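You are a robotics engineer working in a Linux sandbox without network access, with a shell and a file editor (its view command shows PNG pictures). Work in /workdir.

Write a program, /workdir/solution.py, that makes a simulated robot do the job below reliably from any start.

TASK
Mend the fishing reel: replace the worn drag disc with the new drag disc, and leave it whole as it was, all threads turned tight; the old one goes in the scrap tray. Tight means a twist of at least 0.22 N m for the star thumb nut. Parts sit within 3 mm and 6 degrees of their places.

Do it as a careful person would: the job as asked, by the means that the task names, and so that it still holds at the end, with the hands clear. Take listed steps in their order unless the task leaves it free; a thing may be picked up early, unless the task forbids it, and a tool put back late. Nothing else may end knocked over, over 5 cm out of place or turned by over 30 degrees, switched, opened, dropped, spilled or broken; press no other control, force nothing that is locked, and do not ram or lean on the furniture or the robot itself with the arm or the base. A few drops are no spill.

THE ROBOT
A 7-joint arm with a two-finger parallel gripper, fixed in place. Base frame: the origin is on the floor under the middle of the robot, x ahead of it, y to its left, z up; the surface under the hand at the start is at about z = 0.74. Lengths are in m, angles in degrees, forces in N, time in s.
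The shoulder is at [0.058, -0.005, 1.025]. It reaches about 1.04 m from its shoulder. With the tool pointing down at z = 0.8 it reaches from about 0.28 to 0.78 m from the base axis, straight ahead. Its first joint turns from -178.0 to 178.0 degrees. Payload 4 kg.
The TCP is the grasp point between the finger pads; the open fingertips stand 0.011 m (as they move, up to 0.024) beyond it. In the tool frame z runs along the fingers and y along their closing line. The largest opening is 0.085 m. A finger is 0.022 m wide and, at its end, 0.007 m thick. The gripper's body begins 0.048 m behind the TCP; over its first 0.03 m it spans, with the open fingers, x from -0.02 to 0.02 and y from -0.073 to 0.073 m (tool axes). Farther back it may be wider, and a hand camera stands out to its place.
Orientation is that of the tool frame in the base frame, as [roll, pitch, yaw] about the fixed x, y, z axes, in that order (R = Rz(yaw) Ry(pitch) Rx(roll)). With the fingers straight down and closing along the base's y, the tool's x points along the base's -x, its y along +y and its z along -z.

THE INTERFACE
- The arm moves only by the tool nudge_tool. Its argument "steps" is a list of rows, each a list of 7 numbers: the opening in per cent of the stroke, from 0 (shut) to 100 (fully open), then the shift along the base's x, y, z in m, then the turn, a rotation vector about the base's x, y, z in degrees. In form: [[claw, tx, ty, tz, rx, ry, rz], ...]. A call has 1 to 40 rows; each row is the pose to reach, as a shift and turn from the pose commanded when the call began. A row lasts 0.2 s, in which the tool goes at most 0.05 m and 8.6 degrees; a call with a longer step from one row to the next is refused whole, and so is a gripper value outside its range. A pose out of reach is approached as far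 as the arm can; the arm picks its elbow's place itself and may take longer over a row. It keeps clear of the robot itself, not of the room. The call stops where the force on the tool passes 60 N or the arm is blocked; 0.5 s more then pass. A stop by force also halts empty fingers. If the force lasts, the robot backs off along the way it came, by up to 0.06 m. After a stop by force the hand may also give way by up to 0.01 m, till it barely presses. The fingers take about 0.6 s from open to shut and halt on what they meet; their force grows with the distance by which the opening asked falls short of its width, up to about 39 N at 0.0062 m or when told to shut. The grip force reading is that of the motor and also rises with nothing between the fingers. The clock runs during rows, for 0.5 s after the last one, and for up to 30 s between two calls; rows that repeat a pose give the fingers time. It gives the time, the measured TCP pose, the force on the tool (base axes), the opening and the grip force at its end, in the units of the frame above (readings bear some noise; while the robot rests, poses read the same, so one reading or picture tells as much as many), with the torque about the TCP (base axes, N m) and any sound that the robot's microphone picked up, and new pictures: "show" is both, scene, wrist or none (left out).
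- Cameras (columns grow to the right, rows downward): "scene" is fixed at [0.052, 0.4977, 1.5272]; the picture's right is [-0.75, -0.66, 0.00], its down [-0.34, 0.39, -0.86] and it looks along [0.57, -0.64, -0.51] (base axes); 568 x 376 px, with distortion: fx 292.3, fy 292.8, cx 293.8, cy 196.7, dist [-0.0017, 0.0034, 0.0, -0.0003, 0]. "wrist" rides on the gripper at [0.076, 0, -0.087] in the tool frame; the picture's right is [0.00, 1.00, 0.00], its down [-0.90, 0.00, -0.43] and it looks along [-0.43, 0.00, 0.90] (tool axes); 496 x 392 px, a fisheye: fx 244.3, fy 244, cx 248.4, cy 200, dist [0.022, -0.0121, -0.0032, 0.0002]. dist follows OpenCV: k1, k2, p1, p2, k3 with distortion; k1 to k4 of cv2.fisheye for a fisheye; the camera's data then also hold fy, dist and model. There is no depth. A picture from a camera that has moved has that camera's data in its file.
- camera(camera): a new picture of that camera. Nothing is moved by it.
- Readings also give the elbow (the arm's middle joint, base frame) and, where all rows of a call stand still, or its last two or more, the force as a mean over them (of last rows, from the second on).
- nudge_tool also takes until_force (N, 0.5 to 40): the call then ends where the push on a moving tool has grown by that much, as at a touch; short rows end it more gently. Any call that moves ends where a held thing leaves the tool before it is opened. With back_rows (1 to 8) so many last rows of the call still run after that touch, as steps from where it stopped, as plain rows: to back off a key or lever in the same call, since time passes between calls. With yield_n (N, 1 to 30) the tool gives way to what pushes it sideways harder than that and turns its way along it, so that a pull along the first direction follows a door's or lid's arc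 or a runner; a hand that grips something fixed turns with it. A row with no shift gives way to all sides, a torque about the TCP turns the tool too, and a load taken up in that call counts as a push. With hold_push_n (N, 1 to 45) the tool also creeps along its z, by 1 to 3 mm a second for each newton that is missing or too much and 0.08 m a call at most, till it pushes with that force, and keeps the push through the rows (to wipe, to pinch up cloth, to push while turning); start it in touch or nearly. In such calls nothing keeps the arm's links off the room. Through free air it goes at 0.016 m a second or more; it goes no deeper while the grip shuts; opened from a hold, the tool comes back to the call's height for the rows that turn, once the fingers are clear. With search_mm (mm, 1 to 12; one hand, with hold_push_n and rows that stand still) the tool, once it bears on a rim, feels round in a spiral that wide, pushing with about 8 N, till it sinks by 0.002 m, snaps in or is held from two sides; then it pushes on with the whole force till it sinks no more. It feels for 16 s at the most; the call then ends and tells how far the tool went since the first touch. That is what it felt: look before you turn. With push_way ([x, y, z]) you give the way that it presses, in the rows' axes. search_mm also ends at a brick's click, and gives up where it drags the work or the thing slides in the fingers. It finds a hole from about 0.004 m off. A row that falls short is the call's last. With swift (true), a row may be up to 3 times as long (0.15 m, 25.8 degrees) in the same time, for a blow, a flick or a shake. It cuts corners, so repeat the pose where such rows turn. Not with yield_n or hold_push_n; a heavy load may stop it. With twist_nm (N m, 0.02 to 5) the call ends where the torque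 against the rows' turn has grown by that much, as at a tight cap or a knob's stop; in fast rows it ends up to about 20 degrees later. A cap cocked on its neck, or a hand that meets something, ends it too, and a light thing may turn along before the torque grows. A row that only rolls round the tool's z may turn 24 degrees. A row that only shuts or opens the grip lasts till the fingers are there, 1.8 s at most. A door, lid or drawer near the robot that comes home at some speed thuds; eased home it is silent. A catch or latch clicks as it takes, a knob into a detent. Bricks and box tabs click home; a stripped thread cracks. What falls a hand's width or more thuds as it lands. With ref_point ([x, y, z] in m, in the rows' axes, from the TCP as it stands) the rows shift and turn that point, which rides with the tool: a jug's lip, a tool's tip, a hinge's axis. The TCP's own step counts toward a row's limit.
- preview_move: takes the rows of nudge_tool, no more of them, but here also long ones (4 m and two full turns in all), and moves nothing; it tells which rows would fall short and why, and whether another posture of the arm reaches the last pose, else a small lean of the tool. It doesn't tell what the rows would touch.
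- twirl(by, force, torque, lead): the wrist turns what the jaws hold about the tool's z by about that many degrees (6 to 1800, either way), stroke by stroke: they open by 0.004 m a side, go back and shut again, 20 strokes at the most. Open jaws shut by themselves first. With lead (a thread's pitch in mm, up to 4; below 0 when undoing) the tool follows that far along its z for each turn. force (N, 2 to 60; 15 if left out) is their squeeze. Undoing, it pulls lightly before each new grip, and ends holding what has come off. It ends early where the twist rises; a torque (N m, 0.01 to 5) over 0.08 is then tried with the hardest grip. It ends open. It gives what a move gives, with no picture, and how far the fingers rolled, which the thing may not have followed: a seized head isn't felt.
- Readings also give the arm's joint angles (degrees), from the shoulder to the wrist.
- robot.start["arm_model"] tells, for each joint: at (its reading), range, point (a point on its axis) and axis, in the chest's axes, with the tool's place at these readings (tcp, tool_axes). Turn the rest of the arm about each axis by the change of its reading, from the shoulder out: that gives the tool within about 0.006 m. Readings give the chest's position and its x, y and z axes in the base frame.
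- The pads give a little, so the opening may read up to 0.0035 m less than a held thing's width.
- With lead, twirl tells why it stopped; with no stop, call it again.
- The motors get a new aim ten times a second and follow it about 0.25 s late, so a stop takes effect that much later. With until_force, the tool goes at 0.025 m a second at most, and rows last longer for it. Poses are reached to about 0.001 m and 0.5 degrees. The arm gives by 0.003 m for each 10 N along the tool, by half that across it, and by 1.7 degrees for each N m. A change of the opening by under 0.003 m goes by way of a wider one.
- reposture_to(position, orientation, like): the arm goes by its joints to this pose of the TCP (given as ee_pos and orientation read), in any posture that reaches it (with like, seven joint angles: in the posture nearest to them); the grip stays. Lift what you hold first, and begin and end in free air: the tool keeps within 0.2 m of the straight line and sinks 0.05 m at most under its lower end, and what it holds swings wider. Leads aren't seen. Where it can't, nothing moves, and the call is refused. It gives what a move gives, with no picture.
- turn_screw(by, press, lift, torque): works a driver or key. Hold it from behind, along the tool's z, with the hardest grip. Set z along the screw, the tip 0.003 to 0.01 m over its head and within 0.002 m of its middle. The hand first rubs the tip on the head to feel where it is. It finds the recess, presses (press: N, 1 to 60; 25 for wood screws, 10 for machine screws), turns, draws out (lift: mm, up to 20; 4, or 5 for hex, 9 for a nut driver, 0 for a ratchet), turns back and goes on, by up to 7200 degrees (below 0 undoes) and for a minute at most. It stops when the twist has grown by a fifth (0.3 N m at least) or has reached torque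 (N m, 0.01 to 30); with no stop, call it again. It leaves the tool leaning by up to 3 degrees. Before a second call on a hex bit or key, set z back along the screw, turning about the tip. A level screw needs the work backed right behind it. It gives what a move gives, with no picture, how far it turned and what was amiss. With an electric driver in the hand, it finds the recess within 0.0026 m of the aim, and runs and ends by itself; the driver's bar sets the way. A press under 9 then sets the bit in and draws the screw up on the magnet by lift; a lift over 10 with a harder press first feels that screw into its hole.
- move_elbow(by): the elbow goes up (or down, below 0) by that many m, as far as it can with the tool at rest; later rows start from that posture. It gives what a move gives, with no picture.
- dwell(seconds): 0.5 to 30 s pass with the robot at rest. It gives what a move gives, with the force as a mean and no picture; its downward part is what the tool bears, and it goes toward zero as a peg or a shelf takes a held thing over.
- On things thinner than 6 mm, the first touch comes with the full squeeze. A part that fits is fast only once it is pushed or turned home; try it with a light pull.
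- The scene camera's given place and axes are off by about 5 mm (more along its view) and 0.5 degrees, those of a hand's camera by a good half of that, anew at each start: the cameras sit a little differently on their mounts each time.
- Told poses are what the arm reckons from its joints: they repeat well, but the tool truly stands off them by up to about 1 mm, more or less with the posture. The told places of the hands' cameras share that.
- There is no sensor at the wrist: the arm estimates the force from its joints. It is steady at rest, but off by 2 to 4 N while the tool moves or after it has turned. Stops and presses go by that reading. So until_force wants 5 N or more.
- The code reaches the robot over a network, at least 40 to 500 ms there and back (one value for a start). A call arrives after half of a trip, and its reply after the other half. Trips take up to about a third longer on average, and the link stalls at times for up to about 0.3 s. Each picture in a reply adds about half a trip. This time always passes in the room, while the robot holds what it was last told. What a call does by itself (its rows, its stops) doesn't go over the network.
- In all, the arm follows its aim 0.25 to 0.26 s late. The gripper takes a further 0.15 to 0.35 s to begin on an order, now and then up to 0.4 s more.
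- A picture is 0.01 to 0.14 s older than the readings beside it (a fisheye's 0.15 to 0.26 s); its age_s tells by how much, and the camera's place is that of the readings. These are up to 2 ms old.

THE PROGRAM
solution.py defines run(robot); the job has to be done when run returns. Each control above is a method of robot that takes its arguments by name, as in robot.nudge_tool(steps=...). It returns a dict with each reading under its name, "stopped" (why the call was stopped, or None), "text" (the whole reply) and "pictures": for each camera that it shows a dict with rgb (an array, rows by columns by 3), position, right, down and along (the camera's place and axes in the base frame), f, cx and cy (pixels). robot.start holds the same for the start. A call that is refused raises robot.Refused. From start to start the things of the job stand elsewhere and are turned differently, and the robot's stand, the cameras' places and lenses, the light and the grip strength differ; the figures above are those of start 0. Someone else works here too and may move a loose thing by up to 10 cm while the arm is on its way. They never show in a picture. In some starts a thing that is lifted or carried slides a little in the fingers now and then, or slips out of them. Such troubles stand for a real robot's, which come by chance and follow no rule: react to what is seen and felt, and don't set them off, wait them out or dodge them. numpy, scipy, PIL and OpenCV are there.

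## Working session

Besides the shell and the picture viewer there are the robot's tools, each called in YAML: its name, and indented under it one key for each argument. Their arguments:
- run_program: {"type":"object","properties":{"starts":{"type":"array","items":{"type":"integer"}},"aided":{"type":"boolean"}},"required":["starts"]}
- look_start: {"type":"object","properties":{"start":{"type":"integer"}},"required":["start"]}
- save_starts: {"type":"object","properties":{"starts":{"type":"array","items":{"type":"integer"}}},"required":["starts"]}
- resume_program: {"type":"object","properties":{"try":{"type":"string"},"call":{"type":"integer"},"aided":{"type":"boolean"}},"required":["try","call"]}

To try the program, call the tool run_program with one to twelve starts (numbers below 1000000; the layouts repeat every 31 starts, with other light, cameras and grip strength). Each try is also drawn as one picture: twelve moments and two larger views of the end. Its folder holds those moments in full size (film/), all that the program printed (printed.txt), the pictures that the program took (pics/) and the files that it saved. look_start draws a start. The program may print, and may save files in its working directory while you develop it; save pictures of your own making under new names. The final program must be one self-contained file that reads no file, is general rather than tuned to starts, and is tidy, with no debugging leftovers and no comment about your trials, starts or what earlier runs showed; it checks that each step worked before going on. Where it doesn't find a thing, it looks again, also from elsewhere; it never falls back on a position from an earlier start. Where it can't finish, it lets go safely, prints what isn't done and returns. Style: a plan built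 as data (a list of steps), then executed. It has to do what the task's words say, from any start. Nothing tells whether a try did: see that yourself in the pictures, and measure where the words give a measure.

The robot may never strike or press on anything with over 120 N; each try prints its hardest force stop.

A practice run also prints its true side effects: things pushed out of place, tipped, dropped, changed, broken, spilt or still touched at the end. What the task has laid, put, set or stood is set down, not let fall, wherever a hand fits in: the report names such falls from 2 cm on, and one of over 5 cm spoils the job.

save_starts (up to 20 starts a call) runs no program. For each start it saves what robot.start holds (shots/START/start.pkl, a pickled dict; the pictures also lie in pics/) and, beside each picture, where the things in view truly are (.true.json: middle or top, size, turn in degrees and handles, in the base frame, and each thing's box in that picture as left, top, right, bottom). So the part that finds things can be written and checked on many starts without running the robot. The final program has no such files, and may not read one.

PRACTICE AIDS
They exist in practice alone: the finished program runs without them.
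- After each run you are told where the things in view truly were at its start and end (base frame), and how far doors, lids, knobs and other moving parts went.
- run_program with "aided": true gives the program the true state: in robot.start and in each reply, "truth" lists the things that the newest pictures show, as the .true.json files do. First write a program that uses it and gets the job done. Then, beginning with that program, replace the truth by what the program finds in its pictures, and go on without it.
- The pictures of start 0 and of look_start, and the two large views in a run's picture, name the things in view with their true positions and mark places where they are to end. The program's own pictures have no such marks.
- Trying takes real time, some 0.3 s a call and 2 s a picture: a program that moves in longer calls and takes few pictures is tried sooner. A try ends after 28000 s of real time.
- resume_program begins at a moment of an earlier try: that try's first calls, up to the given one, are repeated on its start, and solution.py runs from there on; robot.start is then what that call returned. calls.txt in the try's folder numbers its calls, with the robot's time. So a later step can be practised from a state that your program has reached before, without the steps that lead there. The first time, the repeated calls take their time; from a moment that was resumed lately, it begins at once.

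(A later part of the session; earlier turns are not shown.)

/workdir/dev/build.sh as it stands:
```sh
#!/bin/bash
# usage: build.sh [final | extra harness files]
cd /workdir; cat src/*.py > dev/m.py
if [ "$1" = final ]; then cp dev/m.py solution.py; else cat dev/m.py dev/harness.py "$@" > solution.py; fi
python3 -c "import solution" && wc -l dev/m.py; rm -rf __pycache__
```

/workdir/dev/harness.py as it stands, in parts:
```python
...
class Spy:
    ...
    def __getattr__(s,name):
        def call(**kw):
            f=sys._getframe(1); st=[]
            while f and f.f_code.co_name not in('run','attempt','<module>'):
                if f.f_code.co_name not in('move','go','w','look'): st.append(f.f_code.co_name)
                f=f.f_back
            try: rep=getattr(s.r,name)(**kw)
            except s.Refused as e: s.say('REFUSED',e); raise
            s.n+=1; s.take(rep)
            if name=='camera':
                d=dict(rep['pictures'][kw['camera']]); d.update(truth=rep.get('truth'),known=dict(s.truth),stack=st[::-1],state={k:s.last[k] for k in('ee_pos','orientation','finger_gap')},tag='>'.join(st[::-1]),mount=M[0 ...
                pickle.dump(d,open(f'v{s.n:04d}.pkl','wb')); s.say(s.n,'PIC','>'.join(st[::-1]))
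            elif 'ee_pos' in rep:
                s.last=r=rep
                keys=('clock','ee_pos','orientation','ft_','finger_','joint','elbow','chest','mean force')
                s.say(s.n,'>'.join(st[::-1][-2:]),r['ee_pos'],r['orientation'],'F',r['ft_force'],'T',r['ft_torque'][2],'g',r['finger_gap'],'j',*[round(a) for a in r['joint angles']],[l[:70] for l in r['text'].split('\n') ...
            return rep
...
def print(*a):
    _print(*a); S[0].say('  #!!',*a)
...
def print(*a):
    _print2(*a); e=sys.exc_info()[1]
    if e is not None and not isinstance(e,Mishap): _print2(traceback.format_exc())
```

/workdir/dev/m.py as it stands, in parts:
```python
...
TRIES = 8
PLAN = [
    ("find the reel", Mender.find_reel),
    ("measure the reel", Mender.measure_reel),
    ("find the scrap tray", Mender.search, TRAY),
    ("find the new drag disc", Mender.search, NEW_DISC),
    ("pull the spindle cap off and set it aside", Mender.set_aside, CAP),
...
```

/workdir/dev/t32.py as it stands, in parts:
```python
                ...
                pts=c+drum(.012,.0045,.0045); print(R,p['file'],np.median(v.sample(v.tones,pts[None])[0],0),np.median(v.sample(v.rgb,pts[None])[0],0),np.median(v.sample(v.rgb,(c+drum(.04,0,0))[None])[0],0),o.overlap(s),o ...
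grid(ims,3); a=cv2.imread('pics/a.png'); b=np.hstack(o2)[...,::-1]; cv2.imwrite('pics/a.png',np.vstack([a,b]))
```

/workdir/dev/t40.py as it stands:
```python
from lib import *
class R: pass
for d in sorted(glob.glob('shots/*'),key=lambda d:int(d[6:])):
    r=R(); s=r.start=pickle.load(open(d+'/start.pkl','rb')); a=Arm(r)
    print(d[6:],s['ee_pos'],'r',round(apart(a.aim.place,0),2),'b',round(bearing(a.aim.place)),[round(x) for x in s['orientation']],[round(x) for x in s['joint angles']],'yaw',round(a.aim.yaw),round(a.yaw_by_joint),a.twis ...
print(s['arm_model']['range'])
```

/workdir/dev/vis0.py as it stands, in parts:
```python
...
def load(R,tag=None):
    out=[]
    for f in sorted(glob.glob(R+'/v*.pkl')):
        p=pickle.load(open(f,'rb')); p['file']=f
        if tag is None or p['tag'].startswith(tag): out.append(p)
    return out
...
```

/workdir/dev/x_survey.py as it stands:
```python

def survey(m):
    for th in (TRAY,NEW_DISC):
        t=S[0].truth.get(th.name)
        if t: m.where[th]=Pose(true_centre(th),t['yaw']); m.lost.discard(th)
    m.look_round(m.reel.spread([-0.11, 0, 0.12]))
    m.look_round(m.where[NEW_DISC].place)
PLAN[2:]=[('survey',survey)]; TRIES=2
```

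```bash
cd /workdir && sed -i 's/\[l\[:70\] for l/[l[:(400 if "out of reach" in l else 70)] for l/' dev/harness.py && grep -n "" runs/033_start228/log.txt | head -12; dev/build.sh dev/x_survey.py; python3 dev/t40.py | tail -100; ls shots/228 shots/228/pics
```

```text
1:1 PIC find_reel
2:2 find_reel>look_over [-0.0374, 0.3753, 1.1017] [180.0, 0.0, 179.5] F [0.7, -0.5, 0.3] T 0.04 g 0.0851 j 86 12 -23 84 5 85 70 ['out of reach, approached as far as the arm can: row 1 (row 1: the arm ']
3:  #!! Trouble in the step 'find the reel': the arm did not arrive (out of reach)
4:3 PIC find_reel
5:4 find_reel>look_over [-0.0374, 0.3753, 1.1018] [180.0, 0.0, 179.5] F [-0.1, 0.1, -0.2] T 0.06 g 0.0851 j 86 12 -23 84 5 85 70 ['out of reach, approached as far as the arm can: row 1 (row 1: the arm ']
6:  #!! Trouble in the step 'find the reel': the arm did not arrive (out of reach)
7:5 PIC find_reel
8:6 find_reel>look_over [-0.0374, 0.3753, 1.1018] [180.0, 0.0, 179.5] F [-0.3, -0.2, -0.9] T 0.06 g 0.0851 j 86 12 -23 84 5 85 70 ['out of reach, approached as far as the arm can: row 1 (row 1: the arm ']
9:  #!! Trouble in the step 'find the reel': the arm did not arrive (out of reach)
10:7 PIC find_reel
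11:8 find_reel>look_over [-0.0374, 0.3753, 1.1018] [180.0, 0.0, 179.5] F [-0.3, -0.3, -0.7] T 0.06 g 0.0851 j 86 12 -23 84 5 85 70 ['out of reach, approached as far as the arm can: row 1 (row 1: the arm ']
12:  #!! Trouble in the step 'find the reel': the arm did not arrive (out of reach)
1503 dev/m.py
0 [0.3711, -0.2711, 1.1373] r 0.46 b -36 [-180, 0, 180] [-25, 14, 22, 75, -5, 92, -134] yaw 0 10 False [ 0.06 -0.    1.02]
1 [0.2952, 0.3359, 1.1269] r 0.45 b 49 [180, 0, 180] [55, 13, 1, 76, 0, 90, 126] yaw 360 354 False [ 0.06 -0.    1.02]
2 [0.1019, 0.3622, 1.106] r 0.38 b 74 [-180, 0, -180] [82, 7, -2, 88, 0, 85, 97] yaw 360 351 False [ 0.07 -0.    1.02]
3 [0.2836, 0.2473, 1.1355] r 0.38 b 41 [-180, 0, 180] [47, 3, -1, 87, 0, 90, 132] yaw 360 353 False [ 0.06 -0.    1.02]
4 [0.4236, 0.1805, 1.09] r 0.46 b 23 [180, 0, -180] [-5, 17, -43, 83, 12, 84, 142] yaw 360 345 False [ 0.06 -0.01  1.02]
5 [0.2935, 0.2356, 1.1153] r 0.38 b 39 [180, 0, -180] [44, 2, -1, 91, 0, 86, 135] yaw 360 354 False [ 0.06 -0.    1.02]
6 [0.5282, 0.1288, 1.0777] r 0.54 b 14 [180, 0, 180] [-14, 33, -55, 69, 26, 91, 144] yaw 360 338 False [ 0.06 -0.01  1.02]
7 [0.4024, 0.1344, 1.0561] r 0.42 b 18 [-180, 0, -180] [-24, 16, -59, 94, 14, 78, 143] yaw 360 342 False [ 0.06 -0.    1.02]
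8 [0.3069, 0.2171, 1.1174] r 0.38 b 35 [-180, 0, 180] [36, 2, -5, 91, 0, 87, 139] yaw 360 354 False [ 0.06 -0.    1.02]
9 [0.4188, 0.1895, 1.1211] r 0.46 b 24 [180, 0, -180] [4, 15, -32, 78, 8, 90, 145] yaw 360 349 False [ 0.06 -0.01  1.02]
10 [0.3623, -0.3521, 1.0576] r 0.51 b -44 [-180, 0, 180] [-36, 22, 20, 78, -8, 81, -124] yaw 0 12 False [ 0.06 -0.    1.02]
11 [0.2009, 0.4133, 1.0589] r 0.46 b 64 [-180, 0, 180] [71, 18, -1, 83, 0, 80, 109] yaw 360 353 False [ 0.07 -0.    1.02]
12 [0.4351, -0.3243, 1.0512] r 0.54 b -37 [-180, 0, 180] [-27, 27, 24, 72, -10, 83, -130] yaw 0 13 False [ 0.06 -0.    1.02]
13 [0.3508, -0.2979, 1.1031] r 0.46 b -40 [-180, 0, 180] [-30, 14, 21, 80, -5, 87, -129] yaw 0 10 False [ 0.06 -0.    1.02]
14 [0.4559, 0.0599, 1.0437] r 0.46 b 7 [180, 0, 180] [-41, 39, -88, 90, 39, 89, 132] yaw 360 319 False [ 0.06 -0.    1.02]
15 [0.4568, -0.0507, 1.0693] r 0.46 b -6 [-180, 0, -180] [-56, 42, -95, 86, 42, 96, 144] yaw 360 318 False [ 0.06 -0.    1.02]
16 [0.257, 0.2744, 1.1267] r 0.38 b 47 [-180, 0, 180] [51, 3, -3, 88, 0, 88, 126] yaw 360 353 False [ 0.06 -0.    1.02]
17 [0.4048, 0.1426, 1.0948] r 0.43 b 19 [180, 0, 180] [-22, 15, -57, 87, 13, 85, 144] yaw 360 344 False [ 0.06 -0.    1.02]
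18 [0.4474, 0.0723, 1.065] r 0.45 b 9 [-180, 0, 180] [-39, 32, -82, 88, 32, 87, 137] yaw 360 326 False [ 0.06 -0.    1.02]
19 [0.4718, 0.2621, 1.093] r 0.54 b 29 [180, 0, -180] [23, 25, -16, 66, 7, 89, 142] yaw 360 352 False [ 0.06 -0.01  1.02]
20 [0.2994, 0.3485, 1.0532] r 0.46 b 49 [-180, 0, 180] [55, 16, 0, 86, 0, 78, 125] yaw 360 354 False [ 0.06 -0.    1.02]
21 [0.2946, 0.3532, 1.0988] r 0.46 b 50 [180, 0, -180] [59, 15, 3, 79, -1, 86, 125] yaw 360 355 False [ 0.06 -0.    1.02]
22 [0.204, 0.412, 1.0868] r 0.46 b 64 [180, 0, -180] [77, 17, 10, 79, -3, 84, 112] yaw 360 356 False [ 0.07 -0.    1.02]
23 [0.0966, 0.3639, 1.1177] r 0.38 b 75 [180, 0, -180] [83, 7, -2, 86, 0, 87, 96] yaw 360 351 False [ 0.07 -0.    1.02]
24 [0.4571, 0.0511, 1.1221] r 0.46 b 6 [-180, 0, 180] [134, -30, 92, 81, 31, 97, 143] yaw 360 329 True [0.06 0.   1.02]
25 [0.4434, 0.1222, 1.0501] r 0.46 b 15 [180, 0, 180] [-27, 26, -67, 89, 24, 81, 138] yaw 360 334 False [ 0.06 -0.    1.02]
26 [0.1903, 0.3245, 1.1461] r 0.38 b 60 [-180, 0, -180] [68, 5, 0, 83, 0, 92, 112] yaw 360 352 False [ 0.06 -0.    1.02]
27 [0.4182, 0.1904, 1.1071] r 0.46 b 24 [180, 0, -180] [10, 14, -24, 80, 6, 87, 146] yaw 360 351 False [ 0.06 -0.01  1.02]
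28 [0.4372, -0.0213, 1.0552] r 0.44 b -3 [-180, 0, -180] [56, 33, 96, 96, -32, 88, -138] yaw 0 40 False [ 0.06 -0.    1.02]
29 [0.3731, 0.0497, 1.1463] r 0.38 b 8 [-180, 0, 180] [-58, 27, -103, 86, 26, 99, 138] yaw 360 326 False [ 0.06 -0.    1.02]
30 [0.2799, 0.2512, 1.125] r 0.38 b 42 [180, 0, -180] [48, 3, -1, 89, 0, 88, 132] yaw 360 354 False [ 0.06 -0.    1.02]
31 [0.46, -0.0017, 1.0748] r 0.46 b 0 [-180, 0, -180] [54, 35, 95, 89, -35, 94, -141] yaw 0 39 False [ 0.06 -0.    1.02]
32 [0.1322, 0.3526, 1.124] r 0.38 b 69 [180, 0, 180] [78, 6, -1, 86, 0, 88, 102] yaw 360 351 False [ 0.07 -0.    1.02]
33 [0.1244, 0.4029, 1.0834] r 0.42 b 73 [180, 0, 180] [78, 13, -3, 84, 1, 82, 98] yaw 360 351 False [ 0.07 -0.    1.02]
34 [0.3105, 0.339, 1.0567] r 0.46 b 48 [-180, 0, -180] [53, 16, -1, 86, 0, 78, 126] yaw 360 354 False [ 0.06 -0.    1.02]
35 [0.2429, -0.287, 1.1388] r 0.38 b -50 [180, 0, -180] [-55, 4, 3, 86, 0, 91, -122] yaw 0 8 False [ 0.06 -0.    1.02]
36 [0.3743, -0.0415, 1.135] r 0.38 b -6 [180, 0, -180] [66, 28, 114, 92, -26, 100, -134] yaw 0 40 False [ 0.06 -0.    1.02]
37 [0.0463, 0.3734, 1.1058] r 0.38 b 83 [180, 0, -180] [91, 8, -2, 86, 0, 85, 88] yaw 360 351 False [0.07 0.   1.02]
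38 [0.4582, -0.0364, 1.0933] r 0.46 b -5 [-180, 0, -180] [49, 33, 94, 86, -33, 96, -138] yaw 0 37 False [ 0.06 -0.    1.02]
39 [0.3163, 0.2808, 1.1092] r 0.42 b 42 [-180, 0, 180] [48, 9, 0, 85, 0, 86, 133] yaw 360 354 False [ 0.06 -0.    1.02]
104 [0.3226, 0.3281, 1.0525] r 0.46 b 45 [180, 0, 180] [51, 16, 0, 87, 0, 77, 129] yaw 360 354 False [ 0.06 -0.    1.02]
107 [0.2821, 0.2479, 1.1386] r 0.38 b 41 [-180, 0, 180] [48, 3, 0, 87, 0, 91, 132] yaw 360 354 False [ 0.06 -0.    1.02]
200 [0.3626, 0.2822, 1.0496] r 0.46 b 38 [-180, 0, -180] [38, 15, -7, 88, 2, 77, 135] yaw 360 353 False [ 0.06 -0.    1.02]
201 [0.4599, 0.0154, 1.1165] r 0.46 b 2 [-180, 0, -180] [-42, 24, -69, 79, 22, 92, 156] yaw 360 338 False [ 0.06 -0.    1.02]
202 [0.4352, -0.0095, 1.1341] r 0.44 b -1 [180, 0, -180] [120, -32, 83, 83, 32, 100, 148] yaw 360 326 True [0.06 0.   1.02]
203 [0.5274, 0.1313, 1.0795] r 0.54 b 14 [180, 0, 180] [-12, 32, -52, 68, 25, 91, 145] yaw 360 339 False [ 0.06 -0.01  1.02]
204 [0.4704, -0.2724, 1.0492] r 0.54 b -30 [-180, 0, -180] [-15, 27, 32, 74, -14, 83, -135] yaw 0 15 False [ 0.06 -0.01  1.02]
205 [0.464, 0.283, 1.0535] r 0.54 b 31 [180, 0, 180] [28, 26, -12, 72, 5, 82, 141] yaw 360 352 False [ 0.06 -0.    1.02]
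206 [0.3034, 0.3445, 1.1005] r 0.46 b 49 [-180, 0, -180] [55, 15, 1, 79, 0, 86, 126] yaw 360 354 False [ 0.06 -0.    1.02]
207 [0.448, 0.1039, 1.0818] r 0.46 b 13 [-180, 0, -180] [-29, 24, -66, 84, 22, 86, 144] yaw 360 337 False [ 0.06 -0.    1.02]
208 [0.2786, 0.2537, 1.1359] r 0.38 b 42 [180, 0, -180] [49, 3, 0, 87, 0, 90, 131] yaw 360 353 False [ 0.06 -0.    1.02]
209 [-0.003, 0.3759, 1.1436] r 0.38 b 90 [180, 0, 180] [101, 9, 2, 79, 0, 92, 81] yaw 360 351 False [0.07 0.   1.02]
210 [0.4283, -0.1674, 1.1278] r 0.46 b -21 [-180, 0, 180] [-2, 13, 30, 78, -6, 91, -149] yaw 0 10 False [ 0.06 -0.01  1.02]
211 [0.4548, 0.0689, 1.1008] r 0.46 b 9 [-180, 0, -180] [-34, 23, -66, 81, 21, 89, 149] yaw 360 338 False [ 0.06 -0.    1.02]
212 [0.4861, 0.243, 1.0541] r 0.54 b 27 [-180, 0, -180] [14, 28, -26, 72, 12, 83, 141] yaw 360 348 False [ 0.06 -0.01  1.02]
213 [0.4291, 0.165, 1.114] r 0.46 b 21 [180, 0, -180] [-7, 17, -44, 79, 12, 89, 145] yaw 360 346 False [ 0.06 -0.01  1.02]
214 [0.4568, 0.0536, 1.0515] r 0.46 b 7 [180, 0, -180] [-42, 39, -89, 89, 39, 90, 133] yaw 360 320 False [ 0.06 -0.    1.02]
215 [0.3049, 0.3439, 1.0838] r 0.46 b 48 [180, 0, -180] [54, 15, 0, 82, 0, 83, 126] yaw 360 354 False [ 0.06 -0.    1.02]
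216 [0.1022, 0.3622, 1.1112] r 0.38 b 74 [-180, 0, -180] [82, 7, -2, 87, 0, 86, 97] yaw 360 351 False [ 0.07 -0.    1.02]
217 [0.4376, -0.0256, 1.073] r 0.44 b -3 [-180, 0, -180] [-131, -37, -81, 90, -37, 96, -132] yaw 0 45 True [0.06 0.   1.02]
218 [0.0698, 0.3696, 1.0794] r 0.38 b 79 [-180, 0, 180] [88, 8, 0, 91, 0, 80, 92] yaw 360 351 False [ 0.07 -0.    1.02]
219 [0.4373, 0.1092, 1.1195] r 0.45 b 14 [-180, 0, 180] [-16, 15, -43, 80, 10, 89, 154] yaw 360 348 False [ 0.06 -0.01  1.02]
220 [0.2157, 0.4061, 1.0772] r 0.46 b 62 [-180, 0, -180] [69, 17, 0, 80, 0, 83, 111] yaw 360 353 False [ 0.07 -0.    1.02]
221 [0.1644, -0.3387, 1.1052] r 0.38 b -64 [180, 0, -180] [-72, 6, 2, 90, 0, 85, -107] yaw 0 9 False [ 0.05 -0.    1.02]
222 [0.3415, 0.1566, 1.1414] r 0.38 b 25 [180, 0, -180] [17, 2, -12, 88, 0, 91, 151] yaw 360 355 False [ 0.06 -0.01  1.02]
223 [0.1391, 0.3493, 1.0864] r 0.38 b 68 [180, 0, -180] [76, 6, -1, 92, 0, 82, 103] yaw 360 351 False [ 0.07 -0.    1.02]
224 [0.1699, 0.3358, 1.1142] r 0.38 b 63 [180, 0, -180] [72, 5, 0, 88, 0, 86, 108] yaw 360 352 False [ 0.07 -0.    1.02]
225 [0.4195, 0.1564, 1.0963] r 0.45 b 20 [180, 0, -180] [-15, 17, -52, 84, 14, 86, 143] yaw 360 343 False [ 0.06 -0.01  1.02]
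226 [0.3397, 0.1615, 1.1299] r 0.38 b 25 [-180, 0, -180] [18, 2, -12, 90, 0, 89, 150] yaw 360 355 False [ 0.06 -0.01  1.02]
227 [0.2124, -0.3104, 1.1128] r 0.38 b -56 [180, 0, -180] [-62, 4, 2, 90, 0, 86, -116] yaw 0 9 False [ 0.06 -0.    1.02]
228 [-0.0378, 0.3744, 1.102] r 0.38 b 96 [-180, 0, -180] [86, 12, -23, 84, 5, 85, 71] yaw 360 346 False [ 0.07 -0.    1.02]
229 [0.3904, -0.265, 1.1413] r 0.47 b -34 [180, 0, -180] [-24, 15, 22, 72, -6, 94, -136] yaw 0 10 False [ 0.06 -0.    1.02]
230 [0.4473, -0.3087, 1.0811] r 0.54 b -35 [-180, 0, -180] [-30, 26, 16, 68, -7, 88, -136] yaw 0 9 False [ 0.06 -0.    1.02]
231 [0.1128, 0.359, 1.1236] r 0.38 b 73 [180, 0, 180] [80, 7, -2, 85, 0, 88, 98] yaw 360 351 False [ 0.07 -0.    1.02]
232 [0.3928, 0.2394, 1.1061] r 0.46 b 31 [-180, 0, -180] [29, 14, -9, 80, 2, 87, 142] yaw 360 354 False [ 0.06 -0.    1.02]
233 [0.318, 0.332, 1.0582] r 0.46 b 46 [180, 0, 180] [52, 16, 0, 86, 0, 78, 128] yaw 360 354 False [ 0.06 -0.    1.02]
234 [0.4384, -0.1399, 1.0888] r 0.46 b -18 [-180, 0, -180] [8, 14, 38, 85, -8, 84, -150] yaw 0 12 False [ 0.06 -0.01  1.02]
235 [0.4287, -0.165, 1.1193] r 0.46 b -21 [180, 0, -180] [0, 13, 32, 80, -7, 89, -148] yaw 0 10 False [ 0.06 -0.01  1.02]
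236 [0.3751, -0.0325, 1.1239] r 0.38 b -5 [-180, 0, -180] [-120, -30, -71, 90, -28, 99, -133] yaw 0 42 True [0.06 0.   1.02]
237 [0.4101, 0.1546, 1.1026] r 0.44 b 21 [180, 0, -180] [-14, 15, -49, 84, 11, 86, 145] yaw 360 346 False [ 0.06 -0.01  1.02]
[[-175.0, 175.0], [-126.0, 126.0], [-175.0, 175.0], [2.0, 145.0], [-175.0, 175.0], [-117.0, 117.0], [-175.0, 175.0]]
shots/228:
pics
start.pkl

shots/228/pics:
000_scene.json
000_scene.png
000_scene.true.json
000_wrist.json
000_wrist.png
000_wrist.true.json
```

run_program:
  starts: [228,209,37,218]
  aided: true

```text
start 228: the program ran to its end; ended at 5 s after 5 calls; force stops 0; side effects: none; picture: runs/034_start228/film.png
truly, at the start (base frame, m): reel spool middle [0.18, 0.61, 0.799], turned 0.0 degrees; new drag disc middle [0.16, 0.524, 0.744], turned -57.0 degrees; pressure plate middle [0.18, 0.61, 0.826], turned 0.0 degrees; star thumb nut middle [0.18, 0.61, 0.839], turned 0.0 degrees; spindle cap middle [0.18, 0.61, 0.856], turned 0.0 degrees; reel scrap top [0.349, 0.48, 0.744], turned 13.0 degrees; coil pin middle [-0.255, 0.565, 0.768], turned 0.0 degrees
truly, at the end (base frame, m): reel spool middle [0.18, 0.61, 0.799], turned 0.0 degrees; new drag disc middle [0.16, 0.524, 0.744], turned -57.0 degrees; pressure plate middle [0.18, 0.61, 0.826], turned 0.0 degrees; star thumb nut middle [0.18, 0.61, 0.839], turned 0.0 degrees; spindle cap middle [0.18, 0.61, 0.856], turned 0.0 degrees; reel scrap top [0.349, 0.48, 0.744], turned 13.0 degrees; coil pin middle [-0.255, 0.565, 0.768], turned 0.0 degrees
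Trouble in the step 'find the reel': the arm did not arrive (out of reach)
Trouble in the step 'find the reel': the arm did not arrive (out of reach)
Not done: find the reel; measure the reel; survey
cpu 0 calls 5 clock 4.5

start 209: the program ran to its end; ended at 55 s after 37 calls; force stops 0; side effects: none; picture: runs/034_start209/film.png
truly, at the start (base frame, m): reel spool middle [0.18, 0.61, 0.799], turned 0.0 degrees; new drag disc middle [0.056, 0.642, 0.744], turned -172.0 degrees; pressure plate middle [0.18, 0.61, 0.826], turned 0.0 degrees; star thumb nut middle [0.18, 0.61, 0.839], turned 0.0 degrees; spindle cap middle [0.18, 0.61, 0.856], turned 0.0 degrees; worn drag disc middle [0.18, 0.61, 0.815], turned 0.0 degrees; reel scrap top [0.421, 0.557, 0.744], turned 40.0 degrees
truly, at the end (base frame, m): reel spool middle [0.18, 0.61, 0.799], turned 0.0 degrees; new drag disc middle [0.056, 0.642, 0.744], turned -172.0 degrees; pressure plate middle [0.18, 0.61, 0.826], turned 0.0 degrees; star thumb nut middle [0.18, 0.61, 0.839], turned 0.0 degrees; spindle cap middle [0.18, 0.61, 0.856], turned 0.0 degrees; worn drag disc middle [0.18, 0.61, 0.815], turned 0.0 degrees; reel scrap top [0.421, 0.557, 0.744], turned 40.0 degrees; coil pin middle [-0.255, 0.565, 0.768], turned 0.0 degrees; coil rest middle [-0.255, 0.61, 0.761], turned 0.0 degrees; mosquito coil middle [-0.255, 0.645, 0.778], turned 0.0 degrees; reel leaflet middle [0.107, 0.929, 0.873], turned 0.0 degrees; scrap tray middle [0.421, 0.557, 0.751], turned 40.0 degrees
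The reel is mended, and the worn disc lies in the scrap tray.
cpu 2 calls 37 clock 54.9

start 37: the program ran to its end; ended at 58 s after 36 calls; force stops 0; side effects: none; picture: runs/034_start37/film.png
truly, at the start (base frame, m): reel spool middle [0.523, 0.481, 0.799], turned -45.0 degrees; new drag disc middle [0.378, 0.596, 0.744], turned -16.0 degrees; pressure plate middle [0.523, 0.481, 0.826], turned -45.0 degrees; star thumb nut middle [0.523, 0.481, 0.839], turned -45.0 degrees; worn drag disc middle [0.523, 0.481, 0.815], turned -45.0 degrees; reel scrap top [0.6, 0.318, 0.744], turned -67.0 degrees
truly, at the end (base frame, m): reel spool middle [0.523, 0.481, 0.799], turned -45.0 degrees; new drag disc middle [0.378, 0.596, 0.744], turned -16.0 degrees; pressure plate middle [0.523, 0.481, 0.826], turned -45.0 degrees; star thumb nut middle [0.523, 0.481, 0.839], turned -45.0 degrees; worn drag disc middle [0.523, 0.481, 0.815], turned -45.0 degrees; reel scrap top [0.6, 0.318, 0.744], turned -67.0 degrees; coil pin middle [0.184, 0.757, 0.768], turned -45.0 degrees; mosquito coil middle [0.24, 0.813, 0.778], turned -45.0 degrees; coil rest middle [0.215, 0.789, 0.761], turned -45.0 degrees; burner dish middle [0.092, 0.912, 0.756], turned -45.0 degrees; scrap tray middle [0.6, 0.318, 0.751], turned -67.0 degrees
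The reel is mended, and the worn disc lies in the scrap tray.
cpu 2 calls 36 clock 57.7

start 218: the program ran to its end; ended at 63 s after 38 calls; force stops 0; side effects: none; picture: runs/034_start218/film.png
truly, at the start (base frame, m): reel spool middle [0.488, 0.446, 0.799], turned -45.0 degrees; new drag disc middle [0.372, 0.561, 0.744], turned -2.0 degrees; pressure plate middle [0.488, 0.446, 0.826], turned -45.0 degrees; star thumb nut middle [0.488, 0.446, 0.839], turned -45.0 degrees; spindle cap middle [0.488, 0.446, 0.856], turned -45.0 degrees; worn drag disc middle [0.488, 0.446, 0.815], turned -45.0 degrees; reel scrap top [0.642, 0.291, 0.744], turned -78.0 degrees
truly, at the end (base frame, m): reel spool middle [0.488, 0.446, 0.799], turned -45.0 degrees; new drag disc middle [0.372, 0.561, 0.744], turned -2.0 degrees; pressure plate middle [0.488, 0.446, 0.826], turned -45.0 degrees; star thumb nut middle [0.488, 0.446, 0.839], turned -45.0 degrees; spindle cap middle [0.488, 0.446, 0.856], turned -45.0 degrees; worn drag disc middle [0.488, 0.446, 0.815], turned -45.0 degrees; reel scrap top [0.642, 0.291, 0.744], turned -78.0 degrees; coil pin middle [0.148, 0.721, 0.768], turned -45.0 degrees; coil rest middle [0.18, 0.753, 0.761], turned -45.0 degrees; mosquito coil middle [0.205, 0.778, 0.778], turned -45.0 degrees
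The reel is mended, and the worn disc lies in the scrap tray.
cpu 2 calls 38 clock 62.0
```

```bash
cd /workdir && cat runs/034_start228/log.txt; python3 -c "
import pickle,numpy as np
for s in (228,209,37,218,221,227,0):
    d=pickle.load(open(f'shots/{s}/start.pkl','rb')); print(s,d['ee_pos'],d['elbow'],d['pictures']['scene']['position'])
"; head -8 runs/034_start209/log.txt
```

```text
1 PIC find_reel
2 find_reel>look_over [-0.0374, 0.3753, 1.1017] [180.0, 0.0, 179.5] F [0.7, -0.5, 0.4] T 0.04 g 0.0851 j 86 12 -23 84 5 85 70 ["out of reach, approached as far as the arm can: row 1 (row 1: the arm would meet the robot's body; short by 0.018 m and 7.0 degrees)"]
  #!! Trouble in the step 'find the reel': the arm did not arrive (out of reach)
3 PIC find_reel
4 find_reel>look_over [-0.0374, 0.3753, 1.1018] [180.0, 0.0, 179.5] F [-0.1, 0.1, -0.1] T 0.05 g 0.0851 j 86 12 -23 84 5 85 70 ["out of reach, approached as far as the arm can: row 1 (row 1: the arm would meet the robot's body; short by 0.02 m and 8.0 degrees)"]
  #!! Trouble in the step 'find the reel': the arm did not arrive (out of reach)
5 give_up>stand_clear [-0.037, 0.3751, 1.079] [-179.9, 0.0, 179.5] F [-1.0, 0.0, -1.0] T 0.11 g 0.0851 j 86 12 -23 88 5 81 70 
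  #!! Not done: find the reel; measure the reel; survey
  #!! cpu 0 calls 5 clock 4.5
228 [-0.0378, 0.3744, 1.102] [0.072, 0.0809, 1.4381] [0.2194 0.6487 1.5259]
209 [-0.003, 0.3759, 1.1436] [0.0518, 0.0661, 1.4401] [0.3988 0.6488 1.526 ]
37 [0.0463, 0.3734, 1.1058] [0.0651, 0.06, 1.4409] [ 0.0509 -0.6469  1.5278]
218 [0.0698, 0.3696, 1.0794] [0.0679, 0.0598, 1.4409] [0.4005 0.6476 1.5265]
221 [0.1644, -0.3387, 1.1052] [0.068, -0.0411, 1.444] [0.4016 0.4969 1.3683]
227 [0.2124, -0.3104, 1.1128] [0.0701, -0.0309, 1.444] [ 0.3991 -0.4986  1.366 ]
0 [0.3711, -0.2711, 1.1373] [0.1488, -0.0482, 1.4329] [0.052  0.4977 1.5272]
1 PIC find_reel
2 find_reel>look_over [0.172, 0.5374, 1.0797] [179.9, 0.2, 72.2] F [-2.1, 3.1, -0.6] T -0.44 g 0.0851 j 89 35 24 54 -13 94 2 
3 PIC find_reel>look_over
  # rough [182. 613. 740.] 90.0 [2. 3.] mount [0. 0. 0. 0. 0. 0. 0.]
4 measure_reel [0.1348, 0.6303, 0.96] [179.7, -0.2, -20.0] F [-1.5, 5.2, -1.1] T -0.43 g 0.0851 j 97 53 41 45 -31 90 -89 
5 PIC measure_reel
6 measure_reel [0.1822, 0.6132, 0.8951] [180.0, -0.1, -19.9] F [-3.2, 4.2, -1.8] T -0.38 g 0.0851 j 94 54 40 57 -32 78 -81 
7 PIC measure_reel
```

View /workdir/runs/034_start228/film.png

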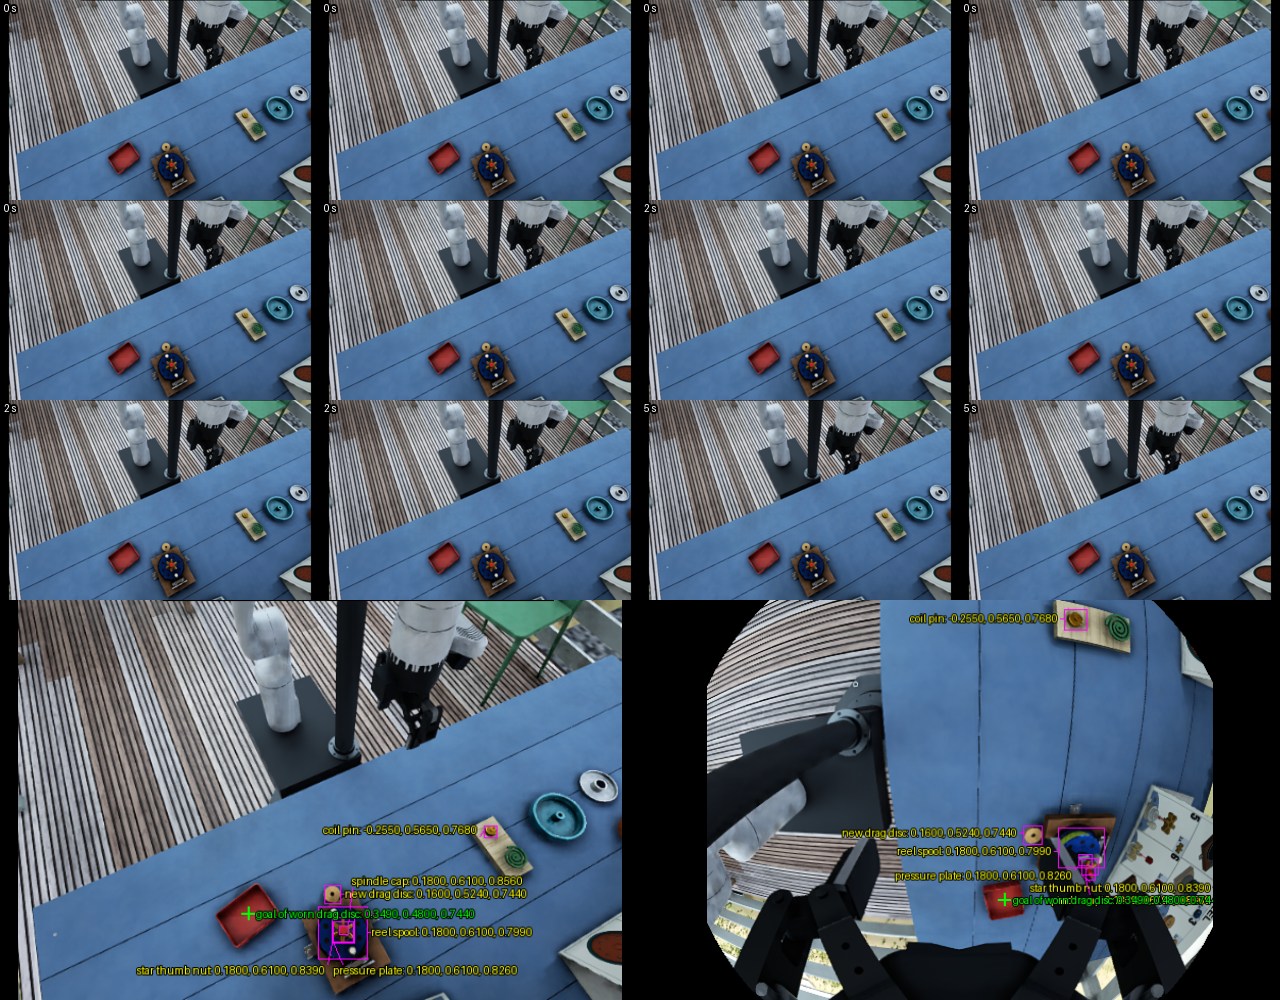

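```bash
cd /workdir && cat dev/lib.py; sed -n 1,70p src/c_vision.py; python3 -c "
import pickle,numpy as np,glob
np.set_printoptions(precision=2,suppress=True)
import json
for s in sorted(int(p.split('/')[1]) for p in glob.glob('shots/*')):
    d=pickle.load(open(f'shots/{s}/start.pkl','rb')); t=json.load(open(f'shots/{s}/pics/000_scene.true.json'))
    t=t if isinstance(t,list) else t.get('things',t)
    r=[x for x in t if x['name']=='reel spool']
    print(s,d['pictures']['scene']['position'],np.array(d['ee_pos']),r and np.array(r[0].get('centre')))
"
```

```text
from m import *
import pickle,glob,sys,time
from vis0 import grid, load
np.set_printoptions(suppress=True,linewidth=170,precision=2)
TH={t.name:t for t in(CAP,NUT,PLATE,WORN_DISC,NEW_DISC,TRAY)}
def view(p,row=226): return View(p,p['mount'],row)
def tc(p,th):
    t=p['known'][th.name]; return np.array([*t['centre'][:2],np.mean(t['foot_top_z'])])
def show(o,pose,sc=1):
    out=[]
    for (v,zoom,shift,_),(shape,patch) in zip(o.patches,o.shapes(pose)):
        im=cv2.warpAffine(v.picture['rgb'],np.c_[zoom*np.eye(2),shift],(160,160),flags=cv2.INTER_CUBIC); e=np.dstack([(patch*127+127).astype(np.uint8)]*3)
        im=(255*(im/255.)**.7).astype(np.uint8)
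        cv2.drawContours(e,cv2.findContours(shape.astype(np.uint8),0,1)[0],-1,(255,0,0),1); out.append(cv2.resize(np.vstack([im,e]),None,fx=sc,fy=sc,interpolation=cv2.INTER_AREA))
    return out
def mapimg(t):
    im=cv2.applyColorMap(np.clip((t.heights-TABLE)*1500,0,255).astype(np.uint8),cv2.COLORMAP_VIRIDIS)[...,::-1].copy(); im[t.bare>0]//=2; im[t.bare>0]+=np.array([0,0,100],np.uint8); return im[::-1]
def offline(p,things):
    m=Mender.__new__(Mender); m.reel=Pose.from_numbers(p['reel']); m.table=TableMap(m.reel); m.held=None; m.lost=set(); m.mount=p['mount']; m.fallen=set()
    m.where={th:Pose(tc(p,th),p['known'][th.name]['yaw']) for th in things if th.name in p['known']}
    return m
# ------------------------------------------------------------------ vision

class Lens:
    """A camera's geometry, corrected by a shift, a turn and a zoom of its mount."""

    def __init__(self, picture, mount):
        axes = np.array([picture["right"], picture["down"], picture["along"]])
        self.picture = picture
        self.eye = picture["position"] + mount[:3] @ axes
        self.axes = turn(*mount[3:6]) @ axes
        self.focal = np.array([picture["f"], picture.get("fy", picture["f"])]) * (1 + mount[6])
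        self.centre = np.array([picture["cx"], picture["cy"]])

    def project(self, points):
        seen = (points - self.eye) @ self.axes.T
        off_axis = np.hypot(seen[..., 0], seen[..., 1]) + 1e-12
        if self.picture.get("model") == "fisheye":
            angle = np.arctan2(off_axis, seen[..., 2])
            k1, k2, k3, k4 = self.picture["dist"]
            a2 = np.minimum(angle * angle, 1.7)
            spread = angle * (1 + a2 * (k1 + a2 * (k2 + a2 * (k3 + a2 * k4))))
        else:
            spread = off_axis / np.maximum(seen[..., 2], 1e-3)
        return seen[..., :2] * (spread / off_axis)[..., None] * self.focal + self.centre

    def sample(self, image, points):
        """What an image shows at a lattice of points; zero outside it."""
        return cv2.remap(image, self.project(points).astype(np.float32), None, cv2.INTER_LINEAR)


class View(Lens):
    """A picture. From the row `hand_row` down, the hand may hide the table."""

    def __init__(self, picture, mount, hand_row):
        super().__init__(picture, mount)
        self.hand_row = hand_row
        self.rgb = picture["rgb"].astype(np.float32)
        smooth = cv2.GaussianBlur(self.rgb, (0, 0), 0.7)
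        red, green, blue = cv2.split(np.log(smooth + 8))
        tones = np.dstack([red - green, green - blue, green])
        bluish = (abs(blue - red - 0.65) < 0.35) & (abs(green - 4.5) < 0.75)
        tones -= np.median(tones[bluish] if bluish.any() else tones[0], axis=0)
        # An overexposed channel is in truth brighter than it reads, so a tone has two bounds.
        red, green, blue = cv2.split(0.3 * np.clip((smooth - 240) / 12, 0, 1))
        self.most = tones + np.dstack([red, green, green])
        self.least = tones - np.maximum(np.dstack([green - red, blue - red, 0 * green]), 0)

    def match(self, colour):
        """Per pixel: 1 for this colour, 0.3 for its hue alone, -1 for others, 0 if hidden."""
        low, high = np.array(colour, np.float32).T
        inside = np.minimum(self.most - low, high - self.least) / 0.08
        evidence = np.clip(inside, np.float32([-1, -1, 0.3]), 1).min(axis=2)
        evidence[self.hand_row:] = 0
        return evidence


def fill_hull(image, pixels, value):
    hull = cv2.convexHull(np.round(16 * np.clip(pixels, -2000, 2000)).astype(np.int32))
    cv2.fillConvexPoly(image, hull, value, shift=4)


def peaks(score, spacing, least):
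    """Rows and columns of the local maxima of a map, the highest first."""
    found = np.argwhere((score == cv2.dilate(score, round_kernel(spacing))) & (score > least))
    return sorted(map(tuple, found), key=lambda cell: -score[cell])


def reel_hints(view):
    """Places where a picture shows the spool's blue together with the board's brown."""
    cell = 0.005
0 [0.05 0.5  1.53] [ 0.37 -0.27  1.14] [ 0.61 -0.08  0.8 ]
1 [0.05 0.65 1.53] [0.3  0.34 1.13] [0.49 0.45 0.8 ]
2 [ 0.4  -0.65  1.53] [0.1  0.36 1.11] [0.59 0.34 0.8 ]
3 [0.05 0.5  1.37] [0.28 0.25 1.14] [0.18 0.61 0.8 ]
4 [ 0.05 -0.65  1.37] [0.42 0.18 1.09] [ 0.61 -0.18  0.8 ]
5 [0.05 0.65 1.53] [0.29 0.24 1.12] [0.56 0.45 0.8 ]
6 [0.4  0.65 1.53] [0.53 0.13 1.08] [0.52 0.48 0.8 ]
7 [ 0.05 -0.5   1.37] [0.4  0.13 1.06] [0.63 0.38 0.8 ]
8 [ 0.4  -0.65  1.37] [0.31 0.22 1.12] [0.23 0.61 0.8 ]
9 [ 0.22 -0.5   1.53] [0.42 0.19 1.12] [0.56 0.38 0.8 ]
10 [0.22 0.65 1.53] [ 0.36 -0.35  1.06] [ 0.56 -0.23  0.8 ]
11 [0.4  0.65 1.53] [0.2  0.41 1.06] [0.18 0.61 0.8 ]
12 [0.05 0.65 1.37] [ 0.44 -0.32  1.05] [ 0.61 -0.08  0.8 ]
13 [ 0.4  -0.5   1.37] [ 0.35 -0.3   1.1 ] [ 0.56 -0.03  0.8 ]
14 [0.05 0.5  1.52] [0.46 0.06 1.04] [0.56 0.38 0.8 ]
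15 [0.22 0.65 1.37] [ 0.46 -0.05  1.07] [0.56 0.38 0.8 ]
16 [0.4  0.65 1.37] [0.26 0.27 1.13] [0.52 0.41 0.8 ]
17 [ 0.22 -0.5   1.37] [0.4  0.14 1.09] [ 0.71 -0.13  0.8 ]
18 [ 0.22 -0.5   1.53] [0.45 0.07 1.06] [ 0.56 -0.13  0.8 ]
19 [ 0.22 -0.5   1.37] [0.47 0.26 1.09] [0.56 0.38 0.8 ]
20 [ 0.05 -0.65  1.53] [0.3  0.35 1.05] [0.56 0.38 0.8 ]
21 [ 0.22 -0.65  1.37] [0.29 0.35 1.1 ] [0.59 0.34 0.8 ]
22 [ 0.22 -0.5   1.37] [0.2  0.41 1.09] [0.56 0.38 0.8 ]
23 [ 0.4  -0.5   1.53] [0.1  0.36 1.12] [0.18 0.61 0.8 ]
24 [0.4  0.5  1.37] [0.46 0.05 1.12] [ 0.56 -0.03  0.8 ]
25 [0.05 0.65 1.37] [0.44 0.12 1.05] [0.56 0.45 0.8 ]
26 [0.4  0.65 1.37] [0.19 0.32 1.15] [0.49 0.45 0.8 ]
27 [0.22 0.65 1.37] [0.42 0.19 1.11] [0.56 0.45 0.8 ]
28 [0.22 0.65 1.37] [ 0.44 -0.02  1.06] [0.56 0.38 0.8 ]
29 [ 0.05 -0.5   1.53] [0.37 0.05 1.15] [0.63 0.3  0.8 ]
30 [0.4  0.65 1.37] [0.28 0.25 1.12] [0.08 0.61 0.8 ]
31 [ 0.4  -0.65  1.53] [ 0.46 -0.    1.07] [ 0.61 -0.08  0.8 ]
32 [0.05 0.65 1.37] [0.13 0.35 1.12] [0.49 0.45 0.8 ]
33 [0.4  0.65 1.53] [0.12 0.4  1.08] [0.59 0.34 0.8 ]
34 [0.4  0.5  1.37] [0.31 0.34 1.06] [0.18 0.61 0.8 ]
35 [0.22 0.65 1.53] [ 0.24 -0.29  1.14] [ 0.61 -0.18  0.8 ]
36 [ 0.05 -0.65  1.53] [ 0.37 -0.04  1.14] [0.56 0.45 0.8 ]
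37 [ 0.05 -0.65  1.53] [0.05 0.37 1.11] [0.52 0.48 0.8 ]
38 [ 0.05 -0.65  1.53] [ 0.46 -0.04  1.09] [0.63 0.38 0.8 ]
39 [ 0.4  -0.5   1.53] [0.32 0.28 1.11] [0.23 0.61 0.8 ]
104 [0.05 0.5  1.53] [0.32 0.33 1.05] [0.18 0.61 0.8 ]
107 [ 0.05 -0.5   1.53] [0.28 0.25 1.14] [0.56 0.38 0.8 ]
200 [ 0.05 -0.5   1.53] [0.36 0.28 1.05] [0.56 0.38 0.8 ]
201 [ 0.22 -0.65  1.53] [0.46 0.02 1.12] [0.56 0.38 0.8 ]
202 [0.05 0.65 1.53] [ 0.44 -0.01  1.13] [0.52 0.41 0.8 ]
203 [ 0.05 -0.5   1.37] [0.53 0.13 1.08] [ 0.71 -0.13  0.8 ]
204 [0.05 0.5  1.53] [ 0.47 -0.27  1.05] [ 0.56 -0.13  0.8 ]
205 [ 0.22 -0.65  1.53] [0.46 0.28 1.05] [0.56 0.38 0.8 ]
206 [ 0.22 -0.5   1.37] [0.3  0.34 1.1 ] [0.56 0.38 0.8 ]
207 [0.05 0.65 1.53] [0.45 0.1  1.08] [0.59 0.34 0.8 ]
208 [ 0.22 -0.5   1.37] [0.28 0.25 1.14] [0.56 0.38 0.8 ]
209 [0.4  0.65 1.53] [-0.    0.38  1.14] [0.18 0.61 0.8 ]
210 [ 0.05 -0.5   1.53] [ 0.43 -0.17  1.13] [ 0.56 -0.03  0.8 ]
211 [ 0.22 -0.5   1.37] [0.45 0.07 1.1 ] [0.56 0.45 0.8 ]
212 [0.22 0.65 1.37] [0.49 0.24 1.05] [0.49 0.45 0.8 ]
213 [ 0.22 -0.5   1.53] [0.43 0.17 1.11] [0.56 0.45 0.8 ]
214 [0.22 0.65 1.37] [0.46 0.05 1.05] [0.56 0.38 0.8 ]
215 [0.4  0.65 1.53] [0.3  0.34 1.08] [0.63 0.3  0.8 ]
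216 [0.22 0.5  1.37] [0.1  0.36 1.11] [0.08 0.61 0.8 ]
217 [0.22 0.65 1.53] [ 0.44 -0.03  1.07] [ 0.61 -0.08  0.8 ]
218 [0.4  0.65 1.53] [0.07 0.37 1.08] [0.49 0.45 0.8 ]
219 [ 0.22 -0.65  1.53] [0.44 0.11 1.12] [0.59 0.34 0.8 ]
220 [ 0.22 -0.65  1.53] [0.22 0.41 1.08] [0.18 0.61 0.8 ]
221 [0.4  0.5  1.37] [ 0.16 -0.34  1.11] [ 0.61 -0.18  0.8 ]
222 [ 0.05 -0.65  1.53] [0.34 0.16 1.14] [0.56 0.45 0.8 ]
223 [0.4  0.5  1.53] [0.14 0.35 1.09] [0.52 0.48 0.8 ]
224 [ 0.22 -0.65  1.37] [0.17 0.34 1.11] [0.63 0.38 0.8 ]
225 [0.05 0.5  1.37] [0.42 0.16 1.1 ] [0.23 0.61 0.8 ]
226 [0.22 0.65 1.37] [0.34 0.16 1.13] [0.56 0.38 0.8 ]
227 [ 0.4  -0.5   1.37] [ 0.21 -0.31  1.11] [ 0.56 -0.23  0.8 ]
228 [0.22 0.65 1.53] [-0.04  0.37  1.1 ] [0.18 0.61 0.8 ]
229 [0.22 0.65 1.53] [ 0.39 -0.27  1.14] [ 0.61 -0.08  0.8 ]
230 [0.4  0.5  1.37] [ 0.45 -0.31  1.08] [ 0.56 -0.03  0.8 ]
231 [ 0.22 -0.5   1.53] [0.11 0.36 1.12] [0.56 0.38 0.8 ]
232 [ 0.05 -0.5   1.37] [0.39 0.24 1.11] [0.56 0.38 0.8 ]
233 [0.05 0.65 1.37] [0.32 0.33 1.06] [0.52 0.41 0.8 ]
234 [0.22 0.5  1.37] [ 0.44 -0.14  1.09] [ 0.71 -0.13  0.8 ]
235 [ 0.4  -0.5   1.53] [ 0.43 -0.17  1.12] [ 0.56 -0.13  0.8 ]
236 [0.4  0.65 1.53] [ 0.38 -0.03  1.12] [0.56 0.38 0.8 ]
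237 [ 0.05 -0.5   1.37] [0.41 0.15 1.1 ] [0.56 0.38 0.8 ]
```

View /workdir/runs/034_start209/film.png

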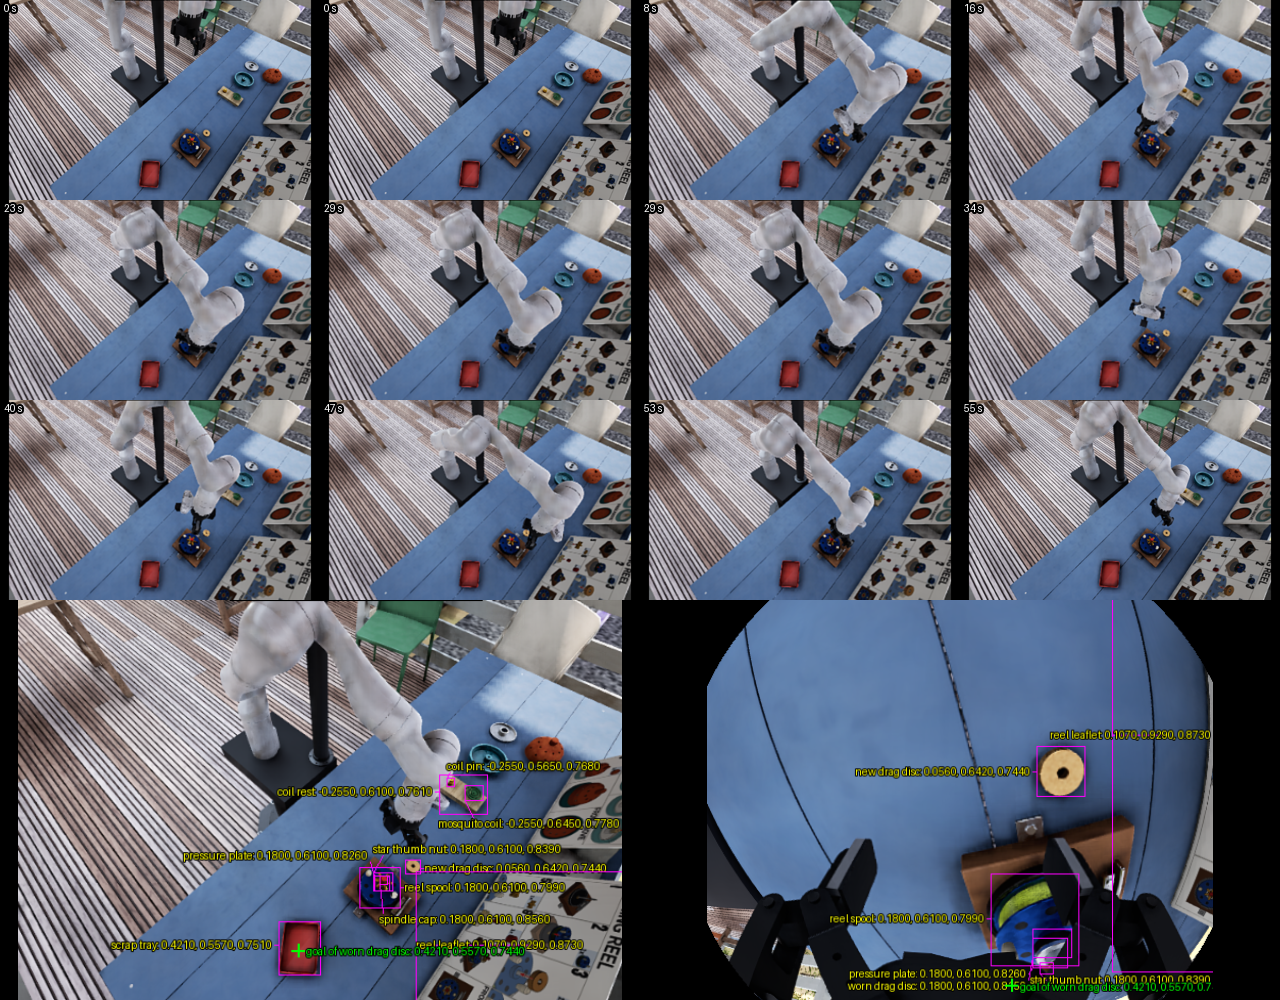

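```bash
cd /workdir && cat > dev/t41.py <<'E'
from lib import *
ims=[]
for s,px in ((228,(307.6,138)),(209,(282,160))):
    p=pickle.load(open(f'shots/{s}/start.pkl','rb'))['pictures']['scene']
    d=p['along']+p['right']*(px[0]-p['cx'])/p['f']+p['down']*(px[1]-p['cy'])/p['f']
    for z in (0.64,0.68,0.72): print(s,z,p['position']+d*(z-p['position'][2])/d[2])
for s in (228,209,3,30,216,104,225,34,221,227,0,4):
    p=pickle.load(open(f'shots/{s}/start.pkl','rb'))['pictures']['scene']
    im=p['rgb'].copy(); cv2.putText(im,f"{s} {p['position']}",(5,20),0,0.6,(255,255,0),2); ims.append(im)
cv2.imwrite('pics/a.png',np.vstack([np.hstack(ims[i:i+3]) for i in range(0,12,3)])[...,::-1])
E
python3 dev/t41.py
cat > dev/x_prev.py <<'E'

def probe(m):
    a=m.arm
    for name,rows in [('+x',[[100,0.02*k,0,0,0,0,0] for k in range(1,8)]),('-x',[[100,-0.02*k,0,0,0,0,0] for k in range(1,8)]),('+y',[[100,0,0.02*k,0,0,0,0] for k in range(1,8)]),('-y',[[100,0,-0.02*k,0,0,0,0] for k in range(1,4)]),('+z',[[100,0,0,0.02*k,0,0,0] for k in range(1,4)]),('-z',[[100,0,0,-0.02*k,0,0,0] for k in range(1,4)]),('+r',[[100,0,0,0,0,0,8*k] for k in range(1,8)]),('-r',[[100,0,0,0,0,0,-8*k] for k in range(1,14)])]:
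        print(name, m.robot.preview_move(steps=rows))
PLAN[:]=[('probe',probe)]; TRIES=1
E
dev/build.sh dev/x_prev.py
```

```text
228 0.64 [-0.1   0.11  0.64]
228 0.68 [-0.09  0.13  0.68]
228 0.72 [-0.07  0.16  0.72]
209 0.64 [-0.07  0.15  0.64]
209 0.68 [-0.05  0.17  0.68]
209 0.72 [-0.03  0.19  0.72]
1503 dev/m.py
```

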